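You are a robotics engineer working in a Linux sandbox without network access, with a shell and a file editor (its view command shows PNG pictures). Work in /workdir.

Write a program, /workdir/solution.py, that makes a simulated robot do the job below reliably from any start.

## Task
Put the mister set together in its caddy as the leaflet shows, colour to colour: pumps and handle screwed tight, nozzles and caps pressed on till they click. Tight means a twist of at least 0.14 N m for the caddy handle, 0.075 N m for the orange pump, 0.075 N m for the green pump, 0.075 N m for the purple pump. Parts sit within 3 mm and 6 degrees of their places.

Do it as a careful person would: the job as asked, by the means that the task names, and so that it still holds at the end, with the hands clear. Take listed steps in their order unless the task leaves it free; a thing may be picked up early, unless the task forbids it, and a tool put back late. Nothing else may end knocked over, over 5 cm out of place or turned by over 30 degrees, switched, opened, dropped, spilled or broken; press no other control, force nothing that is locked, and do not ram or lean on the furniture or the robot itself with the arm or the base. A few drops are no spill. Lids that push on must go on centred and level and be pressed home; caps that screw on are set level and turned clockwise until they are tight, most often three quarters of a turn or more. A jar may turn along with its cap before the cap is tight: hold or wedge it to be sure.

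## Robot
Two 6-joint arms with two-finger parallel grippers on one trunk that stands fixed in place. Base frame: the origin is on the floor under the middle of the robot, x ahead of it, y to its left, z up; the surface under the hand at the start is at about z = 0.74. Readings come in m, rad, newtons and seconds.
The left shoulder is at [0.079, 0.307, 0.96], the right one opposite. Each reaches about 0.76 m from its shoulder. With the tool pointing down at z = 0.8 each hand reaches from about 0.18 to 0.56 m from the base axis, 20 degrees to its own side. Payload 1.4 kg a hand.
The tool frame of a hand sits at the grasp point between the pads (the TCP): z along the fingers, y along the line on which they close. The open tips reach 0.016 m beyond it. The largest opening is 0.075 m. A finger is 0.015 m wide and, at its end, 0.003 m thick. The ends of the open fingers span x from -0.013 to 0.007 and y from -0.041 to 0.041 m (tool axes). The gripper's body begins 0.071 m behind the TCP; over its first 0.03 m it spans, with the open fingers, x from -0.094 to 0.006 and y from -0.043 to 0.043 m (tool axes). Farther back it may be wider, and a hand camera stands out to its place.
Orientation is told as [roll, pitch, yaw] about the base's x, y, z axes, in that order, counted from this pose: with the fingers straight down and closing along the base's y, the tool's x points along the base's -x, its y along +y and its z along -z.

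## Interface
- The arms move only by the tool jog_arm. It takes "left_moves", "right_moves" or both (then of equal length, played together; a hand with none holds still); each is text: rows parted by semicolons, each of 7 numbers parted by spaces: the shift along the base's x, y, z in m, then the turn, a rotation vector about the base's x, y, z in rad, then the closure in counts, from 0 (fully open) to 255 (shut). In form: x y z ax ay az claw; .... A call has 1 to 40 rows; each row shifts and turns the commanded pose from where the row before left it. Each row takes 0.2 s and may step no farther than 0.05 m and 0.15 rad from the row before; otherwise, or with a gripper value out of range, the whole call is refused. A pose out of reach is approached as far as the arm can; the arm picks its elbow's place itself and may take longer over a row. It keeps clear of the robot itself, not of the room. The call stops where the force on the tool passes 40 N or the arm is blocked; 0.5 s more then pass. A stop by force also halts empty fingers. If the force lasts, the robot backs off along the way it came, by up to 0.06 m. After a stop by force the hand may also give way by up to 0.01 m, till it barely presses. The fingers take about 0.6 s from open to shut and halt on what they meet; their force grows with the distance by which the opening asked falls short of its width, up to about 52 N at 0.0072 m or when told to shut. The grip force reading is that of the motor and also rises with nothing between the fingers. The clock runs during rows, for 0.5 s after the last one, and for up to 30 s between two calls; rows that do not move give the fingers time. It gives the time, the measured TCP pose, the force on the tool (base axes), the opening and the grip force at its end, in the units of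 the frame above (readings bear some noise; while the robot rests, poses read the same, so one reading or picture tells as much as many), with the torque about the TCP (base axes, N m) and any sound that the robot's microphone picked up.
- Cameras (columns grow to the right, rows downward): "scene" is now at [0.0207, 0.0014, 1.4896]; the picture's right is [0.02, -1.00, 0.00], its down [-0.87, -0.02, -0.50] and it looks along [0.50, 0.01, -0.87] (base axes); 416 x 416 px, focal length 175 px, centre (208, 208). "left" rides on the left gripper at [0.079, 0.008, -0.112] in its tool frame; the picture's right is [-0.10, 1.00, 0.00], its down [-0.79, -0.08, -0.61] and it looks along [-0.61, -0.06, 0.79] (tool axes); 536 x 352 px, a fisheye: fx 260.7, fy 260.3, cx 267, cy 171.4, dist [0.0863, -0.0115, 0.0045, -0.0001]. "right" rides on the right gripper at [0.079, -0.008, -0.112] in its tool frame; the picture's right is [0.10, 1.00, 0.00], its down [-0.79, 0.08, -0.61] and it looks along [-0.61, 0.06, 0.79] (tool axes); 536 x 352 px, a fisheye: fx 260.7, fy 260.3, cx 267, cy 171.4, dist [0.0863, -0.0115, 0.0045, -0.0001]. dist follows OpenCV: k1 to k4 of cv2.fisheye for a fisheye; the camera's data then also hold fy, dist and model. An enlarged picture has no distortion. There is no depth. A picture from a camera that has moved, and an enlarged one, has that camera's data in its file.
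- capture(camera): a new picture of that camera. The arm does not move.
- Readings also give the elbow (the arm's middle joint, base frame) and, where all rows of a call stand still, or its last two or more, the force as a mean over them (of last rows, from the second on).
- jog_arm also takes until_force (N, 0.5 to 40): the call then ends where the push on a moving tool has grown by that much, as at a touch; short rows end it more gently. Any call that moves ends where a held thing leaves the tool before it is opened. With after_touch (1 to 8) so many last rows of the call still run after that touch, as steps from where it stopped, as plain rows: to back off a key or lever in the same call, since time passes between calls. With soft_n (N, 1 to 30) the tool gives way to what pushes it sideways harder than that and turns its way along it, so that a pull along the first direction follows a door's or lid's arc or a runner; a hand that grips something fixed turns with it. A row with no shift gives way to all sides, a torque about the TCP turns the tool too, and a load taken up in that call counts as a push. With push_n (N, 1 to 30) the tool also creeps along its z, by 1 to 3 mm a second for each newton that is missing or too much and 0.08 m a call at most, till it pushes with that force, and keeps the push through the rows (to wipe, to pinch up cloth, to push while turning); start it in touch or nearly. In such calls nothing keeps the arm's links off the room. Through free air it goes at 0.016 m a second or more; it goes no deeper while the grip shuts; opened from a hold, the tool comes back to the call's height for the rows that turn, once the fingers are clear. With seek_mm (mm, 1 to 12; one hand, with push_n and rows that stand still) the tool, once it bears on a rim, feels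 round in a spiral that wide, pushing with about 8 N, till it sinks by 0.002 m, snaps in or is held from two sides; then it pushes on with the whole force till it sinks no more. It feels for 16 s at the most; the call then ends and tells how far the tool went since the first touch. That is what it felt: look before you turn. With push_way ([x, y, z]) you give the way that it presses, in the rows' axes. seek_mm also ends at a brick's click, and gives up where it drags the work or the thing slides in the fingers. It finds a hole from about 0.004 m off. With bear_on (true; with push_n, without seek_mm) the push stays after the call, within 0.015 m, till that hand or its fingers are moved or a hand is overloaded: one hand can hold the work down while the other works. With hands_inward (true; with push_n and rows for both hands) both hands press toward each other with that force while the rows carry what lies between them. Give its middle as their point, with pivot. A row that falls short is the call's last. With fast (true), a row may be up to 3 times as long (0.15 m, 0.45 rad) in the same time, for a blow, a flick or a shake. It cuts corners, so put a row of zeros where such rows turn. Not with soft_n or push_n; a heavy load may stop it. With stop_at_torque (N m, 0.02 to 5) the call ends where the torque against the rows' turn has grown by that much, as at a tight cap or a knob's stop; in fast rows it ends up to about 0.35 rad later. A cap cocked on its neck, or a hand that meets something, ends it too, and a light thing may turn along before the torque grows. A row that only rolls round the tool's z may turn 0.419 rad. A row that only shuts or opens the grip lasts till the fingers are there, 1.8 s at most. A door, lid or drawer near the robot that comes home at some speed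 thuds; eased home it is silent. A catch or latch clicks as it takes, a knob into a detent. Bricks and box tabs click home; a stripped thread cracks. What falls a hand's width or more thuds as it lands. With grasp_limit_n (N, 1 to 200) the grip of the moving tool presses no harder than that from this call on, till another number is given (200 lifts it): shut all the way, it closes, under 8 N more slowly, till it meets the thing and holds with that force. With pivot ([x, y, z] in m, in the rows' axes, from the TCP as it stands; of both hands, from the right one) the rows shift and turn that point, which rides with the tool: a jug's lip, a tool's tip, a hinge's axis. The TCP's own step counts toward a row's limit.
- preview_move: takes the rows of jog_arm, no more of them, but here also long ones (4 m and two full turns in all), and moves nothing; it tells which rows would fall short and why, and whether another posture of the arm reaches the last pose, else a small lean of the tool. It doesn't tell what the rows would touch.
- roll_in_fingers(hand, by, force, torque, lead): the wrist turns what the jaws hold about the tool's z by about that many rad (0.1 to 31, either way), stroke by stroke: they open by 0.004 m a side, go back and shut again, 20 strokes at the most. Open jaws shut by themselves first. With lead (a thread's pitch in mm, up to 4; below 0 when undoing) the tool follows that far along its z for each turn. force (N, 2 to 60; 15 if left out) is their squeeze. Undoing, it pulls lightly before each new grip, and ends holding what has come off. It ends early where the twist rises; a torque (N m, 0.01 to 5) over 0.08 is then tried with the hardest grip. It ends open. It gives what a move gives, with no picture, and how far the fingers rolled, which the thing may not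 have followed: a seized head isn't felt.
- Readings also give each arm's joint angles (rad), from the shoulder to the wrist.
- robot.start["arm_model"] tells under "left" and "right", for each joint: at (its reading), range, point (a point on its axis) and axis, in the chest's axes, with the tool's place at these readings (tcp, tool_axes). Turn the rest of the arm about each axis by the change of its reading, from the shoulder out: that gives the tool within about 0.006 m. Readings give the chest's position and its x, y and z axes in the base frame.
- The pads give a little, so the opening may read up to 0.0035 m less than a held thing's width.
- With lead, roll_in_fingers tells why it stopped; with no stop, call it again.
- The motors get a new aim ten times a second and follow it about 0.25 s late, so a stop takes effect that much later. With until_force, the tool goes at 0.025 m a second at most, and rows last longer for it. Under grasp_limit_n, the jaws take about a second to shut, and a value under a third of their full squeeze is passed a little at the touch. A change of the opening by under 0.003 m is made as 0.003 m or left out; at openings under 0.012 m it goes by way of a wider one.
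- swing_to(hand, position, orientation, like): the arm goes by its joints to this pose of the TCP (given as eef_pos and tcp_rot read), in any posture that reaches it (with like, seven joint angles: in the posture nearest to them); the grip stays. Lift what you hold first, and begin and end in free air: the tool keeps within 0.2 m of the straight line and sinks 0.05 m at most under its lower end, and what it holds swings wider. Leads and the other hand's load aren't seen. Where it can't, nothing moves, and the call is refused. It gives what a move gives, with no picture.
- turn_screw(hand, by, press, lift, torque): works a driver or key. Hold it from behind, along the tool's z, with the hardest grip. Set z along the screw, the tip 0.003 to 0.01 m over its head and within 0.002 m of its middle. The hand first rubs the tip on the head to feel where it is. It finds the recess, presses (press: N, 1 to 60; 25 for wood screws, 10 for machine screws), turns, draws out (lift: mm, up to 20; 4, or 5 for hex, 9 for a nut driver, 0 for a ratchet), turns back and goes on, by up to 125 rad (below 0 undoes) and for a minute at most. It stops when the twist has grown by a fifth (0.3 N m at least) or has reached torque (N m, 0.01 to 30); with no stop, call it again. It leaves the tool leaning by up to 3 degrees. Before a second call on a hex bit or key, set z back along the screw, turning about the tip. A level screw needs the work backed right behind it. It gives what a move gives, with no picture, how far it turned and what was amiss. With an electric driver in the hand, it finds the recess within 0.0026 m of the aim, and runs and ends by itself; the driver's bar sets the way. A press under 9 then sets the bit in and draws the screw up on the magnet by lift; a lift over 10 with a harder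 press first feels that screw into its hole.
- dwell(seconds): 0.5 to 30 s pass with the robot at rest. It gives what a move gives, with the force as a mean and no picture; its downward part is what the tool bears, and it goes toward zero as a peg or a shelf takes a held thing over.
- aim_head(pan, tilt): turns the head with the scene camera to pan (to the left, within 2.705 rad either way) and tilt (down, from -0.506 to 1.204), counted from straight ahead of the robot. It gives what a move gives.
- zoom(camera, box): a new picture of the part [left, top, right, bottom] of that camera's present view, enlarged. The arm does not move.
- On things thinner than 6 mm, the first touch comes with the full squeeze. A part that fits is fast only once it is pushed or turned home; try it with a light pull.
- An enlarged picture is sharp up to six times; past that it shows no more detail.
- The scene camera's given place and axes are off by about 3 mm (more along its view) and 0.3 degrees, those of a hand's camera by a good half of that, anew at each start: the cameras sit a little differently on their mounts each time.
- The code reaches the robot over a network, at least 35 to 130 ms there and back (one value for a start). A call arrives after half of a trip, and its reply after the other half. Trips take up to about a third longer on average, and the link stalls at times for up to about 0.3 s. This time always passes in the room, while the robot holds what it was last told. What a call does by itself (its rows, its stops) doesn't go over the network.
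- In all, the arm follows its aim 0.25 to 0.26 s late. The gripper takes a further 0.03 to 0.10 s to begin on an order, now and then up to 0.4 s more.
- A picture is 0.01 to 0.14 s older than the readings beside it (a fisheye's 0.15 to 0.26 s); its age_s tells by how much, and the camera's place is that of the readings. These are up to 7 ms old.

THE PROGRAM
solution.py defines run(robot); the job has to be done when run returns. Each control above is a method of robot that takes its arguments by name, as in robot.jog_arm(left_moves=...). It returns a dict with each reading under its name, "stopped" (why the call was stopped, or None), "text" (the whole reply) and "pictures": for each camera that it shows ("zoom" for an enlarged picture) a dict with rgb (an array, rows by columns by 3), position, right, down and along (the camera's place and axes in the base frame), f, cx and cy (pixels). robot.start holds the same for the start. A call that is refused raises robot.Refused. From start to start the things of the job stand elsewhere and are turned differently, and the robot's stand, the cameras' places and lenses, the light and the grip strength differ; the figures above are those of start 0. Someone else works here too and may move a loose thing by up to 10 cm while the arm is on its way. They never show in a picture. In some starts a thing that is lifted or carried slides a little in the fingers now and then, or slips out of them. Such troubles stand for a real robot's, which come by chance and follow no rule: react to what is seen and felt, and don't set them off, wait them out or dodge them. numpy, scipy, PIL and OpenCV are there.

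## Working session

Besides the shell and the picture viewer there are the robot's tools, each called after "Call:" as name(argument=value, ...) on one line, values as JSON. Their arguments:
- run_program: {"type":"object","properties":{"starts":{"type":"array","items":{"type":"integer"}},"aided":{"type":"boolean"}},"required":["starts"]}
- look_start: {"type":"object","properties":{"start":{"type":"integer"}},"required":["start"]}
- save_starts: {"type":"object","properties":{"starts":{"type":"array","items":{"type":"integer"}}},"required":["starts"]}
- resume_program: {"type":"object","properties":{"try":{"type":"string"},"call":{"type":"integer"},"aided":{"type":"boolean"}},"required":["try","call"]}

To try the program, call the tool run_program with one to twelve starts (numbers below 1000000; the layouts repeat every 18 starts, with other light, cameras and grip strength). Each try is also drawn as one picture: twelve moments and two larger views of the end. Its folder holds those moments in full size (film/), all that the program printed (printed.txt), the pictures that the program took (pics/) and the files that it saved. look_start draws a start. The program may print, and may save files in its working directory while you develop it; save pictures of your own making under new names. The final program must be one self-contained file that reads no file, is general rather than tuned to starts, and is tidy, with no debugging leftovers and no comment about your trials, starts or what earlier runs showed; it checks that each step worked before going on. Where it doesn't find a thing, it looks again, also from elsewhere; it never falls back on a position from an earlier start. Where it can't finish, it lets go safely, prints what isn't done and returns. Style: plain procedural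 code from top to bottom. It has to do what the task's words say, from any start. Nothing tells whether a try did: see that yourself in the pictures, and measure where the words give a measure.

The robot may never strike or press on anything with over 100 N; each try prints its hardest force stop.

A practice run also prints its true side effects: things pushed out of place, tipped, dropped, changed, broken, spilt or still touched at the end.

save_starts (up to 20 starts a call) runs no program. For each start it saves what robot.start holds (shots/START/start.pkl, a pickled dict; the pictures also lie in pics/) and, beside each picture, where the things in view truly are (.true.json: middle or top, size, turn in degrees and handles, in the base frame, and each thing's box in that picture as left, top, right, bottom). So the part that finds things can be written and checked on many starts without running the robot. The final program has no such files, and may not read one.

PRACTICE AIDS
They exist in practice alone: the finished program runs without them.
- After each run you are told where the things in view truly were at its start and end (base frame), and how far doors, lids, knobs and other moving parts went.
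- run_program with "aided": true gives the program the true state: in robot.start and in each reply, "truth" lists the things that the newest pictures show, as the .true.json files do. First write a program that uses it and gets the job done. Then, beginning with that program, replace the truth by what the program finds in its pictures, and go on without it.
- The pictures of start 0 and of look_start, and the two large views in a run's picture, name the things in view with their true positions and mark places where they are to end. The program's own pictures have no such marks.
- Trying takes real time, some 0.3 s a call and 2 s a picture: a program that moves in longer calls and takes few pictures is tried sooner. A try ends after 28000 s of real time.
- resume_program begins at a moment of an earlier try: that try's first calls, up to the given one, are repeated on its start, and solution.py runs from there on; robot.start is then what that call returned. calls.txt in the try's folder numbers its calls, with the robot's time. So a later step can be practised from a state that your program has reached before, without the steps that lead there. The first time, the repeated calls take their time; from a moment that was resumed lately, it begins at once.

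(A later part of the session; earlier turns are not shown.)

Call:
run_program(starts=[109,112,119,120,106,107], aided=true)

```text
start 109: the program ran to its end; ended at 474 s after 346 calls; force stops 0; side effects: none; picture: runs/046_start109/film.png
truly, at the start (base frame, m): bamboo caddy middle [0.504, -0.034, 0.76], turned 28.0 degrees; orange bottle middle [0.417, 0.13, 0.782], turned -135.0 degrees; green bottle middle [0.659, 0.29, 0.782], turned -103.0 degrees; purple bottle middle [0.528, 0.127, 0.782], turned 159.0 degrees; refill funnel middle [0.605, -0.296, 0.813], turned 180.0 degrees; caddy handle middle [0.543, 0.338, 0.812], turned 155.0 degrees; orange pump middle [0.383, -0.207, 0.753], turned -95.0 degrees; orange cap middle [0.537, 0.282, 0.754], turned -68.0 degrees; green pump middle [0.725, -0.35, 0.752], turned 128.0 degrees; green nozzle middle [0.433, -0.201, 0.747], turned -93.0 degrees; green cap middle [0.437, 0.307, 0.754], turned -2.0 degrees; purple pump middle [0.388, -0.365, 0.755], turned 81.0 degrees; purple nozzle middle [0.389, -0.391, 0.747], turned 147.0 degrees; purple cap middle [0.416, 0.239, 0.754], turned 2.0 degrees; soap box middle [0.515, 0.485, 0.748], turned -84.0 degrees; pink mailer right inner wall middle [0.505, 0.606, 0.741], turned to 0.0 degrees (shut 90.0, open 0.0)
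truly, at the end (base frame, m): bamboo caddy middle [0.504, -0.034, 0.76], turned 28.0 degrees; orange bottle middle [0.417, 0.13, 0.782], turned -135.0 degrees; green bottle middle [0.659, 0.29, 0.782], turned -103.0 degrees; purple bottle middle [0.453, 0.16, 0.758], turned -117.0 degrees; refill funnel middle [0.573, -0.177, 0.759], turned 167.0 degrees; caddy handle middle [0.543, 0.338, 0.812], turned 155.0 degrees; orange pump middle [0.387, 0.095, 0.752], turned 28.0 degrees; orange nozzle middle [0.714, -0.403, 0.747], turned -82.0 degrees; orange cap middle [0.537, 0.282, 0.754], turned -68.0 degrees; green pump middle [0.725, -0.35, 0.752], turned 128.0 degrees; green nozzle middle [0.435, -0.195, 0.747], turned 109.0 degrees; green cap middle [0.437, 0.307, 0.754], turned -2.0 degrees; purple pump middle [0.388, -0.365, 0.755], turned 81.0 degrees; purple nozzle middle [0.389, -0.391, 0.747], turned 147.0 degrees; purple cap middle [0.416, 0.239, 0.754], turned 2.0 degrees
truly, parts that move: pink mailer right inner wall turns from 90 (shut) to 0 (open) degrees: 0 at the start, 0 to 0 on the way, 0 at the end
Trouble: test drop
Trouble: neither hand can get the funnel to its place
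Trouble: test drop
Trouble: neither hand can get the funnel to its place
Trouble: neither hand can get the green nozzle to its place
Trouble: neither hand can get the funnel to its place
Trouble: neither hand can get the funnel to its place
Trouble: test drop
Trouble: neither hand can get the funnel to its place
Trouble: test drop
Trouble: neither hand can get the funnel to its place
Trouble: neither hand can get the green nozzle to its place
Not done: funnel, orange bottle, green bottle, purple bottle, orange pump, green pump, purple pump, orange nozzle, green nozzle, purple nozzle, orange cap, green cap, purple cap, handle

start 112: the program ran to its end; ended at 1846 s after 1131 calls; force stops 1, the hardest at 119 N; side effects: none; picture: runs/046_start112/film.png
truly, at the start (base frame, m): bamboo caddy middle [0.526, -0.06, 0.76], turned -67.0 degrees; orange bottle middle [0.601, 0.308, 0.782], turned 155.0 degrees; green bottle middle [0.419, 0.15, 0.782], turned 103.0 degrees; purple bottle middle [0.604, 0.089, 0.782], turned 152.0 degrees; refill funnel middle [0.57, -0.323, 0.813], turned -165.0 degrees; caddy handle middle [0.459, 0.253, 0.812], turned -148.0 degrees; orange pump middle [0.43, -0.285, 0.753], turned 147.0 degrees; orange nozzle middle [0.369, -0.436, 0.747], turned 69.0 degrees; orange cap middle [0.346, 0.129, 0.754], turned -169.0 degrees; green pump middle [0.352, -0.174, 0.753], turned 15.0 degrees; green nozzle middle [0.518, -0.445, 0.747], turned -46.0 degrees; green cap middle [0.528, 0.276, 0.754], turned 6.0 degrees; purple pump middle [0.363, -0.342, 0.753], turned 161.0 degrees; purple nozzle middle [0.405, -0.3, 0.747], turned -111.0 degrees; purple cap middle [0.485, 0.161, 0.754], turned -92.0 degrees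; pump holder middle [0.563, -0.298, 0.775], turned -75.0 degrees
truly, at the end (base frame, m): bamboo caddy middle [0.527, -0.06, 0.76], turned -68.0 degrees; orange bottle middle [0.476, -0.037, 0.791], turned 120.0 degrees; green bottle middle [0.548, -0.008, 0.791], turned 150.0 degrees; purple bottle middle [0.578, -0.08, 0.791], turned -146.0 degrees; refill funnel middle [0.505, -0.111, 0.77], turned -121.0 degrees; caddy handle middle [0.459, 0.253, 0.812], turned -148.0 degrees; orange pump middle [0.476, -0.037, 0.81], turned -122.0 degrees; orange nozzle middle [0.476, -0.037, 0.852], turned 122.0 degrees; orange cap middle [0.346, 0.129, 0.754], turned -169.0 degrees; green pump middle [0.548, -0.008, 0.81], turned 28.0 degrees; green nozzle middle [0.548, -0.008, 0.852], turned 0.0 degrees; green cap middle [0.528, 0.276, 0.754], turned 6.0 degrees; purple pump middle [0.578, -0.08, 0.81], turned -14.0 degrees; purple nozzle middle [0.468, -0.254, 0.747], turned -51.0 degrees; purple cap middle [0.485, 0.161, 0.754], turned -92.0 degrees; pink mailer right front ear middle [0.369, 0.635, 0.741], turned to -0.0 degrees (shut 90.0, open 0.0)
truly, parts that move: pink mailer right front ear turns from 90 (shut) to 0 (open) degrees: -0 at the start, -0 to -0 on the way, -0 at the end
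Trouble: test drop
Trouble: no clear way for the left arm
Trouble: test drop
Trouble: test drop
Trouble: the right arm stopped: stopped in row 1 (right hand): the force on the tool passed its limit at 119 N (the readings are from after the stop); the commanded pose is now the measured one
Trouble: test drop
Trouble: neither hand can get the purple nozzle to its place
Trouble: neither hand can get the purple nozzle to its place
Trouble: neither hand can get the purple nozzle to its place
Trouble: neither hand can get the purple nozzle to its place
Trouble: neither hand can get the purple nozzle to its place
Trouble: neither hand can get the purple nozzle to its place
Not done: purple nozzle, orange cap, green cap, purple cap, handle

start 119: the program ran to its end; ended at 531 s after 297 calls; force stops 0; side effects: none; picture: runs/046_start119/film.png
truly, at the start (base frame, m): bamboo caddy middle [0.463, 0.229, 0.76], turned 88.0 degrees; orange bottle middle [0.339, 0.263, 0.782], turned -127.0 degrees; green bottle middle [0.39, 0.458, 0.782], turned 126.0 degrees; purple bottle middle [0.364, 0.359, 0.782], turned 6.0 degrees; refill funnel middle [0.555, -0.146, 0.813], turned 180.0 degrees; caddy handle middle [0.536, 0.481, 0.812], turned -143.0 degrees; orange pump middle [0.496, -0.247, 0.753], turned 147.0 degrees; orange nozzle middle [0.365, 0.006, 0.747], turned -144.0 degrees; orange cap middle [0.641, 0.3, 0.754], turned -46.0 degrees; green pump middle [0.464, -0.038, 0.753], turned -69.0 degrees; green nozzle middle [0.49, 0.059, 0.747], turned 58.0 degrees; green cap middle [0.624, 0.128, 0.754], turned 58.0 degrees; purple nozzle middle [0.373, 0.122, 0.747], turned 118.0 degrees; purple cap middle [0.491, 0.354, 0.754],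 turned -109.0 degrees; long blue tile middle [0.521, -0.642, 0.744], turned -94.0 degrees
truly, at the end (base frame, m): bamboo caddy middle [0.463, 0.229, 0.76], turned 88.0 degrees; orange bottle middle [0.339, 0.263, 0.782], turned -127.0 degrees; green bottle middle [0.39, 0.458, 0.782], turned 126.0 degrees; purple bottle middle [0.364, 0.359, 0.782], turned 6.0 degrees; refill funnel middle [0.398, 0.078, 0.752], turned 34.0 degrees; caddy handle middle [0.536, 0.481, 0.812], turned -143.0 degrees; orange pump middle [0.496, -0.247, 0.753], turned 147.0 degrees; orange nozzle middle [0.365, 0.006, 0.747], turned -144.0 degrees; orange cap middle [0.641, 0.3, 0.754], turned -46.0 degrees; green pump middle [0.464, -0.038, 0.753], turned -69.0 degrees; green nozzle middle [0.49, 0.059, 0.747], turned 58.0 degrees; green cap middle [0.66, 0.081, 0.754], turned 62.0 degrees; purple nozzle middle [0.373, 0.122, 0.747], turned 118.0 degrees; purple cap middle [0.471, 0.133, 0.754], turned -137.0 degrees
Trouble: test drop
Trouble: the funnel is not where it was
Trouble: the funnel is not where it seemed to be
Trouble: the funnel is not where it was
Trouble: the funnel is not where it seemed to be
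Trouble: the funnel is not where it was
Trouble: neither hand can get the funnel to its place
Trouble: test drop
Not done: funnel, orange bottle, green bottle, purple bottle, orange pump, green pump, purple pump, orange nozzle, green nozzle, purple nozzle, orange cap, green cap, purple cap, handle

start 120: the program ran to its end; ended at 2319 s after 1201 calls; force stops 0; side effects: none; picture: runs/046_start120/film.png
truly, at the start (base frame, m): bamboo caddy middle [0.465, 0.11, 0.76], turned -88.0 degrees; orange bottle middle [0.406, 0.298, 0.782], turned 81.0 degrees; green bottle middle [0.473, 0.259, 0.782], turned 139.0 degrees; purple bottle middle [0.508, 0.351, 0.782], turned -157.0 degrees; refill funnel middle [0.563, -0.258, 0.813], turned -177.0 degrees; caddy handle middle [0.575, 0.304, 0.812], turned -144.0 degrees; orange pump middle [0.447, -0.166, 0.755], turned 12.0 degrees; orange nozzle middle [0.391, -0.112, 0.747], turned -34.0 degrees; orange cap middle [0.342, 0.267, 0.754], turned 69.0 degrees; green pump middle [0.448, -0.343, 0.753], turned -1.0 degrees; green nozzle middle [0.439, -0.144, 0.747], turned -125.0 degrees; green cap middle [0.494, -0.037, 0.754], turned -56.0 degrees; purple nozzle middle [0.658, -0.039, 0.747], turned -18.0 degrees; soap box middle [0.465, 0.535, 0.748], turned -84.0 degrees; pink mailer right inner wall middle [0.455, 0.656, 0.741], turned to 0.0 degrees (shut 90.0, open 0.0); hand cream box middle [0.565, 0.525, 0.748], turned -84.0 degrees
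truly, at the end (base frame, m): bamboo caddy middle [0.465, 0.11, 0.76], turned -88.0 degrees; orange bottle middle [0.425, 0.147, 0.791], turned -3.0 degrees; green bottle middle [0.503, 0.151, 0.791], turned -25.0 degrees; purple bottle middle [0.506, 0.072, 0.791], turned 129.0 degrees; refill funnel middle [0.427, 0.07, 0.77], turned -61.0 degrees; caddy handle middle [0.425, 0.364, 0.753], turned -67.0 degrees; orange pump middle [0.425, 0.147, 0.81], turned 159.0 degrees; orange nozzle middle [0.425, 0.147, 0.852], turned -26.0 degrees; orange cap middle [0.342, 0.267, 0.754], turned 69.0 degrees; green pump middle [0.503, 0.151, 0.81], turned 175.0 degrees; green nozzle middle [0.506, 0.04, 0.774], turned -100.0 degrees; green cap middle [0.463, -0.037, 0.754], turned -31.0 degrees; purple nozzle middle [0.506, 0.072, 0.852], turned 14.0 degrees; purple cap middle [0.381, 0.299, 0.754], turned 129.0 degrees; pink mailer right front ear middle [0.369, 0.735, 0.741], turned to -0.0 degrees (shut 90.0, open 0.0)
truly, parts that move: pink mailer right inner wall turns from 90 (shut) to 0 (open) degrees: 0 at the start, 0 to 0 on the way, 0 at the end; pink mailer right front ear turns from 90 (shut) to 0 (open) degrees: -0 at the start, -0 to -0 on the way, -0 at the end
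Trouble: test drop
Trouble: the funnel is not where it was
Trouble: the funnel is not where it was
Trouble: neither hand can get the funnel to its place
Trouble: test drop
Trouble: the funnel is not where it seemed to be
Trouble: test drop
Trouble: test drop
Trouble: test drop
Trouble: the green nozzle is not where it was
Trouble: the green nozzle is not where it was
Trouble: the green nozzle is not where it was
Trouble: the fingers have missed the green nozzle
Trouble: neither hand can get the green nozzle to its place
Trouble: neither hand can get the green nozzle to its place
Trouble: test drop
Not done: green nozzle, orange cap, green cap, purple cap, handle

start 106: the program ran to its end; ended at 1731 s after 1011 calls; force stops 0; side effects: none; picture: runs/046_start106/film.png
truly, at the start (base frame, m): bamboo caddy middle [0.532, 0.126, 0.76], turned -94.0 degrees; orange bottle middle [0.54, -0.051, 0.782], turned 113.0 degrees; green bottle middle [0.669, 0.017, 0.782], turned 75.0 degrees; purple bottle middle [0.439, 0.409, 0.782], turned -44.0 degrees; refill funnel middle [0.62, -0.305, 0.813], turned -176.0 degrees; caddy handle middle [0.656, 0.382, 0.812], turned 143.0 degrees; orange pump middle [0.499, -0.386, 0.753], turned 116.0 degrees; orange nozzle middle [0.504, -0.137, 0.747], turned 66.0 degrees; green pump middle [0.435, -0.249, 0.753], turned 176.0 degrees; green nozzle middle [0.413, -0.162, 0.747], turned -172.0 degrees; green cap middle [0.402, 0.091, 0.754], turned -144.0 degrees; purple pump middle [0.507, -0.226, 0.753], turned -19.0 degrees; purple nozzle middle [0.454, -0.128, 0.747], turned 50.0 degrees; purple cap middle [0.451, -0.074, 0.754], turned -169.0 degrees; pump holder middle [0.618, -0.279,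 0.775], turned -86.0 degrees; soap box middle [0.515, 0.485, 0.748], turned -84.0 degrees
truly, at the end (base frame, m): bamboo caddy middle [0.532, 0.127, 0.76], turned -95.0 degrees; orange bottle middle [0.497, 0.169, 0.791], turned 130.0 degrees; green bottle middle [0.575, 0.163, 0.791], turned 48.0 degrees; purple bottle middle [0.569, 0.085, 0.791], turned -68.0 degrees; refill funnel middle [0.49, 0.091, 0.77], turned -51.0 degrees; caddy handle middle [0.656, 0.382, 0.812], turned 143.0 degrees; orange pump middle [0.497, 0.169, 0.81], turned 8.0 degrees; orange nozzle middle [0.497, 0.169, 0.852], turned 91.0 degrees; green pump middle [0.575, 0.163, 0.81], turned -89.0 degrees; green nozzle middle [0.505, 0.034, 0.747], turned -129.0 degrees; green cap middle [0.45, 0.347, 0.754], turned -96.0 degrees; purple pump middle [0.569, 0.085, 0.81], turned 170.0 degrees; purple nozzle middle [0.568, 0.085, 0.853], turned 34.0 degrees; purple cap middle [0.451, -0.074, 0.754], turned -169.0 degrees
Trouble: test drop
Trouble: the funnel is not where it was
Trouble: the fingers have missed the funnel
Trouble: test drop
Trouble: test drop
Trouble: test drop
Trouble: neither hand can get the green nozzle to its place
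Trouble: test drop
Trouble: neither hand can get the green nozzle to its place
Trouble: neither hand can get the green nozzle to its place
Trouble: neither hand can get the green nozzle to its place
Trouble: neither hand can get the green nozzle to its place
Trouble: neither hand can get the green nozzle to its place
Not done: green nozzle, orange cap, green cap, purple cap, handle

start 107: the program ran to its end; ended at 571 s after 401 calls; force stops 0; side effects: none; picture: runs/046_start107/film.png
truly, at the start (base frame, m): bamboo caddy middle [0.34, 0.116, 0.76], turned -165.0 degrees; orange bottle middle [0.679, 0.47, 0.782], turned 142.0 degrees; green bottle middle [0.328, 0.515, 0.782], turned 76.0 degrees; purple bottle middle [0.51, 0.39, 0.782], turned 3.0 degrees; refill funnel middle [0.522, -0.079, 0.813], turned 172.0 degrees; caddy handle middle [0.388, 0.422, 0.812], turned 168.0 degrees; orange pump middle [0.436, 0.035, 0.753], turned 153.0 degrees; orange nozzle middle [0.379, -0.017, 0.747], turned 43.0 degrees; orange cap middle [0.542, 0.152, 0.754], turned -152.0 degrees; green cap middle [0.471, 0.248, 0.754], turned -45.0 degrees; purple pump middle [0.444, -0.167, 0.753], turned -123.0 degrees; purple nozzle middle [0.486, 0.186, 0.747], turned 1.0 degrees; purple cap middle [0.518, 0.528, 0.754], turned 62.0 degrees; pump holder middle [0.525, -0.053, 0.775], turned -98.0 degrees
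truly, at the end (base frame, m): 
Trouble: test drop
Trouble: neither hand can get the funnel to its place
Trouble: test drop
Trouble: neither hand can get the funnel to its place
Trouble: neither hand can get the funnel to its place
Trouble: neither hand can get the funnel to its place
Trouble: test drop
Trouble: neither hand can get the funnel to its place
Trouble: neither hand can get the funnel to its place
Not done: funnel, orange bottle, green bottle, purple bottle, orange pump, green pump, purple pump, orange nozzle, green nozzle, purple nozzle, orange cap, green cap, purple cap, handle
```

```bash
cd /workdir && ls && wc -l src/*.py && cat tools/log.sh && ls runs | tail -20
```

```text
exp
pics
runs
shots
solution.py
src
src_bak_039
src_bak_040
src_bak_042
src_bak_043
src_bak_044
start0
tmp
tools
    72 src/dev.py
    65 src/devhook.py
    41 src/kin.py
   236 src/p1_geometry.py
   166 src/p2_motion.py
   141 src/p3_shapes.py
   193 src/p4_vision.py
    87 src/p5_calibration.py
   156 src/p6_planning.py
   433 src/p7_survey.py
   417 src/p8_handling.py
   548 src/p9_assembly.py
    33 src/vis.py
  2588 total
#!/bin/bash
# short log of a run: log.sh RUN [from call] [to call]
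awk -F'[][ ]' -v a=${2:-0} -v b=${3:-99999} '/^\[/{c=$2} c>=a && c<=b' /workdir/runs/$1/dev.txt | grep -v "${SKIP:-fit v\|try v\|plunge to\|CHECKPOINT\|  block \|  found \|   press }" | cut -c1-${W:-200}
044_start86
044_start87
044_start88
044_start89
045_start101
045_start102
045_start104
045_start90
045_start91
045_start92
045_start93
045_start94
045_start95
045_start97
046_start106
046_start107
046_start109
046_start112
046_start119
046_start120
```

```bash
cd /workdir && ls runs/046_start112 && grep -n "119\|stopped" runs/046_start112/calls.txt | head -20; grep -n "DROPPING\|rouble\|stopped" runs/046_start112/dev.txt | cut -c1-220 | head -50
```

```text
calls.txt
cp_end.pkl
cp_funnel_100.pkl
cp_funnel_134.pkl
cp_green_bottle_225.pkl
cp_green_bottle_311.pkl
cp_green_nozzle_960.pkl
cp_green_pump_394.pkl
cp_orange_bottle_259.pkl
cp_orange_nozzle_995.pkl
cp_orange_pump_520.pkl
cp_purple_bottle_209.pkl
cp_purple_bottle_284.pkl
cp_purple_nozzle_1033.pkl
cp_purple_nozzle_1056.pkl
cp_purple_nozzle_1071.pkl
cp_purple_nozzle_1086.pkl
cp_purple_nozzle_1101.pkl
cp_purple_nozzle_1116.pkl
cp_purple_nozzle_926.pkl
cp_purple_pump_356.pkl
cp_purple_pump_657.pkl
cp_purple_pump_810.pkl
cp_ready.pkl
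dev.txt
film
film.png
pics
printed.txt
solution.py
v
119:119 199.7 s jog_arm
680:680 1190.4 s jog_arm
681:681 1190.5 s zoom
682:682 1192.0 s jog_arm
683:683 1196.0 s jog_arm
684:684 1197.8 s jog_arm
685:685 1197.9 s zoom
686:686 1199.5 s jog_arm
1119:1119 1844.4 s zoom
103:[111 187s] DROPPING funnel [ 532.77 -205.7   840.05] [0.01 0.   1.  ]
418:[236 369s] DROPPING green bottle [451.98 122.23 832.47] [0. 0. 1.]
560:[371 569s] DROPPING purple pump [ 455.54 -259.52  835.66] [ 0.73 -0.02  0.68]
872:[790 1403s]   ROBOT jog_arm ['stopped in row 1 (right hand): the force on the tool passed its limit at 119 N (the readings are from after the stop); the commanded pose is now the measured one']
873:[791 1405s] TROUBLE the right arm stopped: stopped in row 1 (right hand): the force on the tool passed its limit at 119 N (the readings are from after the stop); the commanded pose is now the measured one ['attempt',
952:[937 1667s] DROPPING purple nozzle [ 452.69 -270.74  814.09] [-0.01 -0.    1.  ]
```

```bash
cd /workdir && sed -n 845,885p runs/046_start112/dev.txt | cut -c1-420; sed -n 775,795p runs/046_start112/calls.txt
```

```text
[719 1256s]   fit v111 r pump 0.98 n87 [ 0.1  0.1 -0.3] [-1.  -1.5  0. ]
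[719 1256s]   inspect purple pump off [0.07 0.07 6.21] tilt 1.8 share 0.98
[723 1265s]    stroke grip 25 push 6: turned 95 twist 0.115 None at [-0.47  0.   -3.96] F [-0.8, -0.1, 5.3]
[730 1280s]    stroke grip 25 push 6: turned 96 twist 0.140 None at [-1.31  1.41 -4.13] F [-3.3, -3.3, 4.0]
[734 1288s]   fit v112 r bottle 0.95 n74 [-1.1  0.1 -0.3] [-0.  0. -0.]
[734 1288s]   fit v112 r pump 0.99 n87 [-0.  -0.1  0.3] [-1.4 -1.7 -0. ]
[734 1288s]   fit v112 r pump 0.98 n87 [-0.  -0.1 -1.3] [-1.5 -1.8 -0. ]
[734 1288s]   inspect purple pump off [-0.02 -0.12  4.88] tilt 2.3 share 0.99
[738 1296s]    stroke grip 25 push 6: turned 95 twist 0.130 None at [-1.29  0.26 -2.23] F [-3.5, -2.4, 5.9]
[745 1312s]    stroke grip 25 push 6: turned 95 twist 0.099 None at [-1.55  0.6  -2.49] F [-4.9, -3.4, 6.0]
[749 1319s]   fit v113 r bottle 0.96 n74 [-0.8  0.4 -0.4] [ 0. -0. -0.]
[749 1319s]   fit v113 r pump 0.99 n89 [ 0.1  0.  -0.1] [-1.2 -1.6  0. ]
[749 1319s]   fit v113 r pump 0.99 n89 [ 0.   0.  -1.6] [-1.2 -1.6  0. ]
[749 1319s]   inspect purple pump off [0.06 0.01 3.18] tilt 2.0 share 0.99
[753 1328s]    stroke grip 25 push 6: turned 96 twist 0.113 None at [-1.28  1.08 -5.42] F [-3.3, -2.6, 4.0]
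[760 1343s]    stroke grip 25 push 6: turned 96 twist 0.084 None at [-1.32  1.46 -2.41] F [-1.9, -2.5, 4.4]
[764 1350s]   fit v114 r bottle 0.99 n72 [-1.   0.2 -0.3] [ 0.  0. -0.]
[764 1350s]   fit v114 r pump 0.88 n76 [-0.1 -0.  -0.5] [-0.7 -0.8  0. ]
[764 1350s]   fit v114 r pump 0.88 n76 [-0.1 -0.  -2. ] [-0.7 -0.8  0. ]
[764 1350s]   inspect purple pump off [-0.07 -0.03  1.14] tilt 1.0 share 0.88
[768 1359s]    stroke grip 45 push 24: turned 95 twist 0.114 None at [ -5.94  -0.4  -10.56] F [-3.0, -3.0, 24.2]
[775 1374s]    stroke grip 45 push 24: turned 94 twist 0.266 None at [ -7.63   1.51 -11.71] F [-2.9, -2.5, 23.7]
[779 1382s]   fit v115 r bottle 0.99 n70 [-0.3  0.7 -0.5] [ 0.   0.1 -0. ]
[779 1382s]   fit v115 r pump 0.96 n67 [ 0.   0.  -0.3] [-0.4 -0.8 -0. ]
[779 1382s]   fit v115 r pump 0.96 n67 [-0.   0.1 -1.4] [-0.5 -0.8 -0. ]
[779 1382s]   inspect purple pump off [ 0.02  0.04 -0.29] tilt 0.8 share 0.96
[783 1391s]    stroke grip 45 push 24: turned 94 twist 0.247 None at [ -7.18   1.67 -10.36] F [-2.2, -2.2, 24.1]
[790 1403s]   ROBOT jog_arm ['stopped in row 1 (right hand): the force on the tool passed its limit at 119 N (the readings are from after the stop); the commanded pose is now the measured one']
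[791 1405s] TROUBLE the right arm stopped: stopped in row 1 (right hand): the force on the tool passed its limit at 119 N (the readings are from after the stop); the commanded pose is now the measured one ['attempt', 'put_in', 'put_in', 'screw', 'screw_pump', 'stroke_once', 'send']
[810 1415s]   fit v116 s caddy 0.99 n121 [-0.9  0.9  0. ] [ 0.  -0.   0.3]
[810 1415s]   block caddy 0.99
[810 1415s]   fit v116 s rack 0.85 n138 [-0.  -0.1  0. ] [0. 0. 0.]
[810 1415s]   block rack 0.85
[810 1415s]   fit v116 s leaflet 0.67 n153 [ 0. -0. -0.] [-0.  0.  0.]
[810 1415s]   block leaflet 0.67
[810 1415s]   fit v116 s nozzle 1.00 n28 [ 0. -0.  0.] [-0.  0.  0.]
[810 1415s]   fit v116 s nozzle 1.00 n28 [-0. -0.  0.] [-0. -0. -0.]
[810 1415s]   fit v116 s nozzle 1.00 n27 [0. 0. 0.] [ 0. -0.  0.]
[810 1415s]   fit v116 s cap 1.00 n31 [ 0.1 -0.  -0. ] [-0.  0.  0.]
[810 1415s]   fit v116 s cap 1.00 n29 [ 0.  -0.1 -0.1] [-0.  0. -0.]
[810 1415s]   fit v116 s handle 0.93 n61 [ 0.1 -0.2 -0.1] [-0.  0. -0.]
775 1374.4 s jog_arm
776 1376.0 s jog_arm
777 1377.3 s jog_arm
778 1382.1 s jog_arm
779 1382.2 s zoom
780 1383.5 s jog_arm
781 1385.4 s jog_arm
782 1387.2 s jog_arm
783 1391.1 s jog_arm
784 1392.7 s jog_arm
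785 1393.9 s jog_arm
786 1398.8 s jog_arm
787 1399.6 s jog_arm
788 1401.7 s jog_arm
789 1403.3 s jog_arm
790 1404.0 s jog_arm
791 1404.8 s swing_to
792 1406.3 s jog_arm
793 1407.9 s jog_arm
794 1408.8 s jog_arm
795 1414.8 s jog_arm
```

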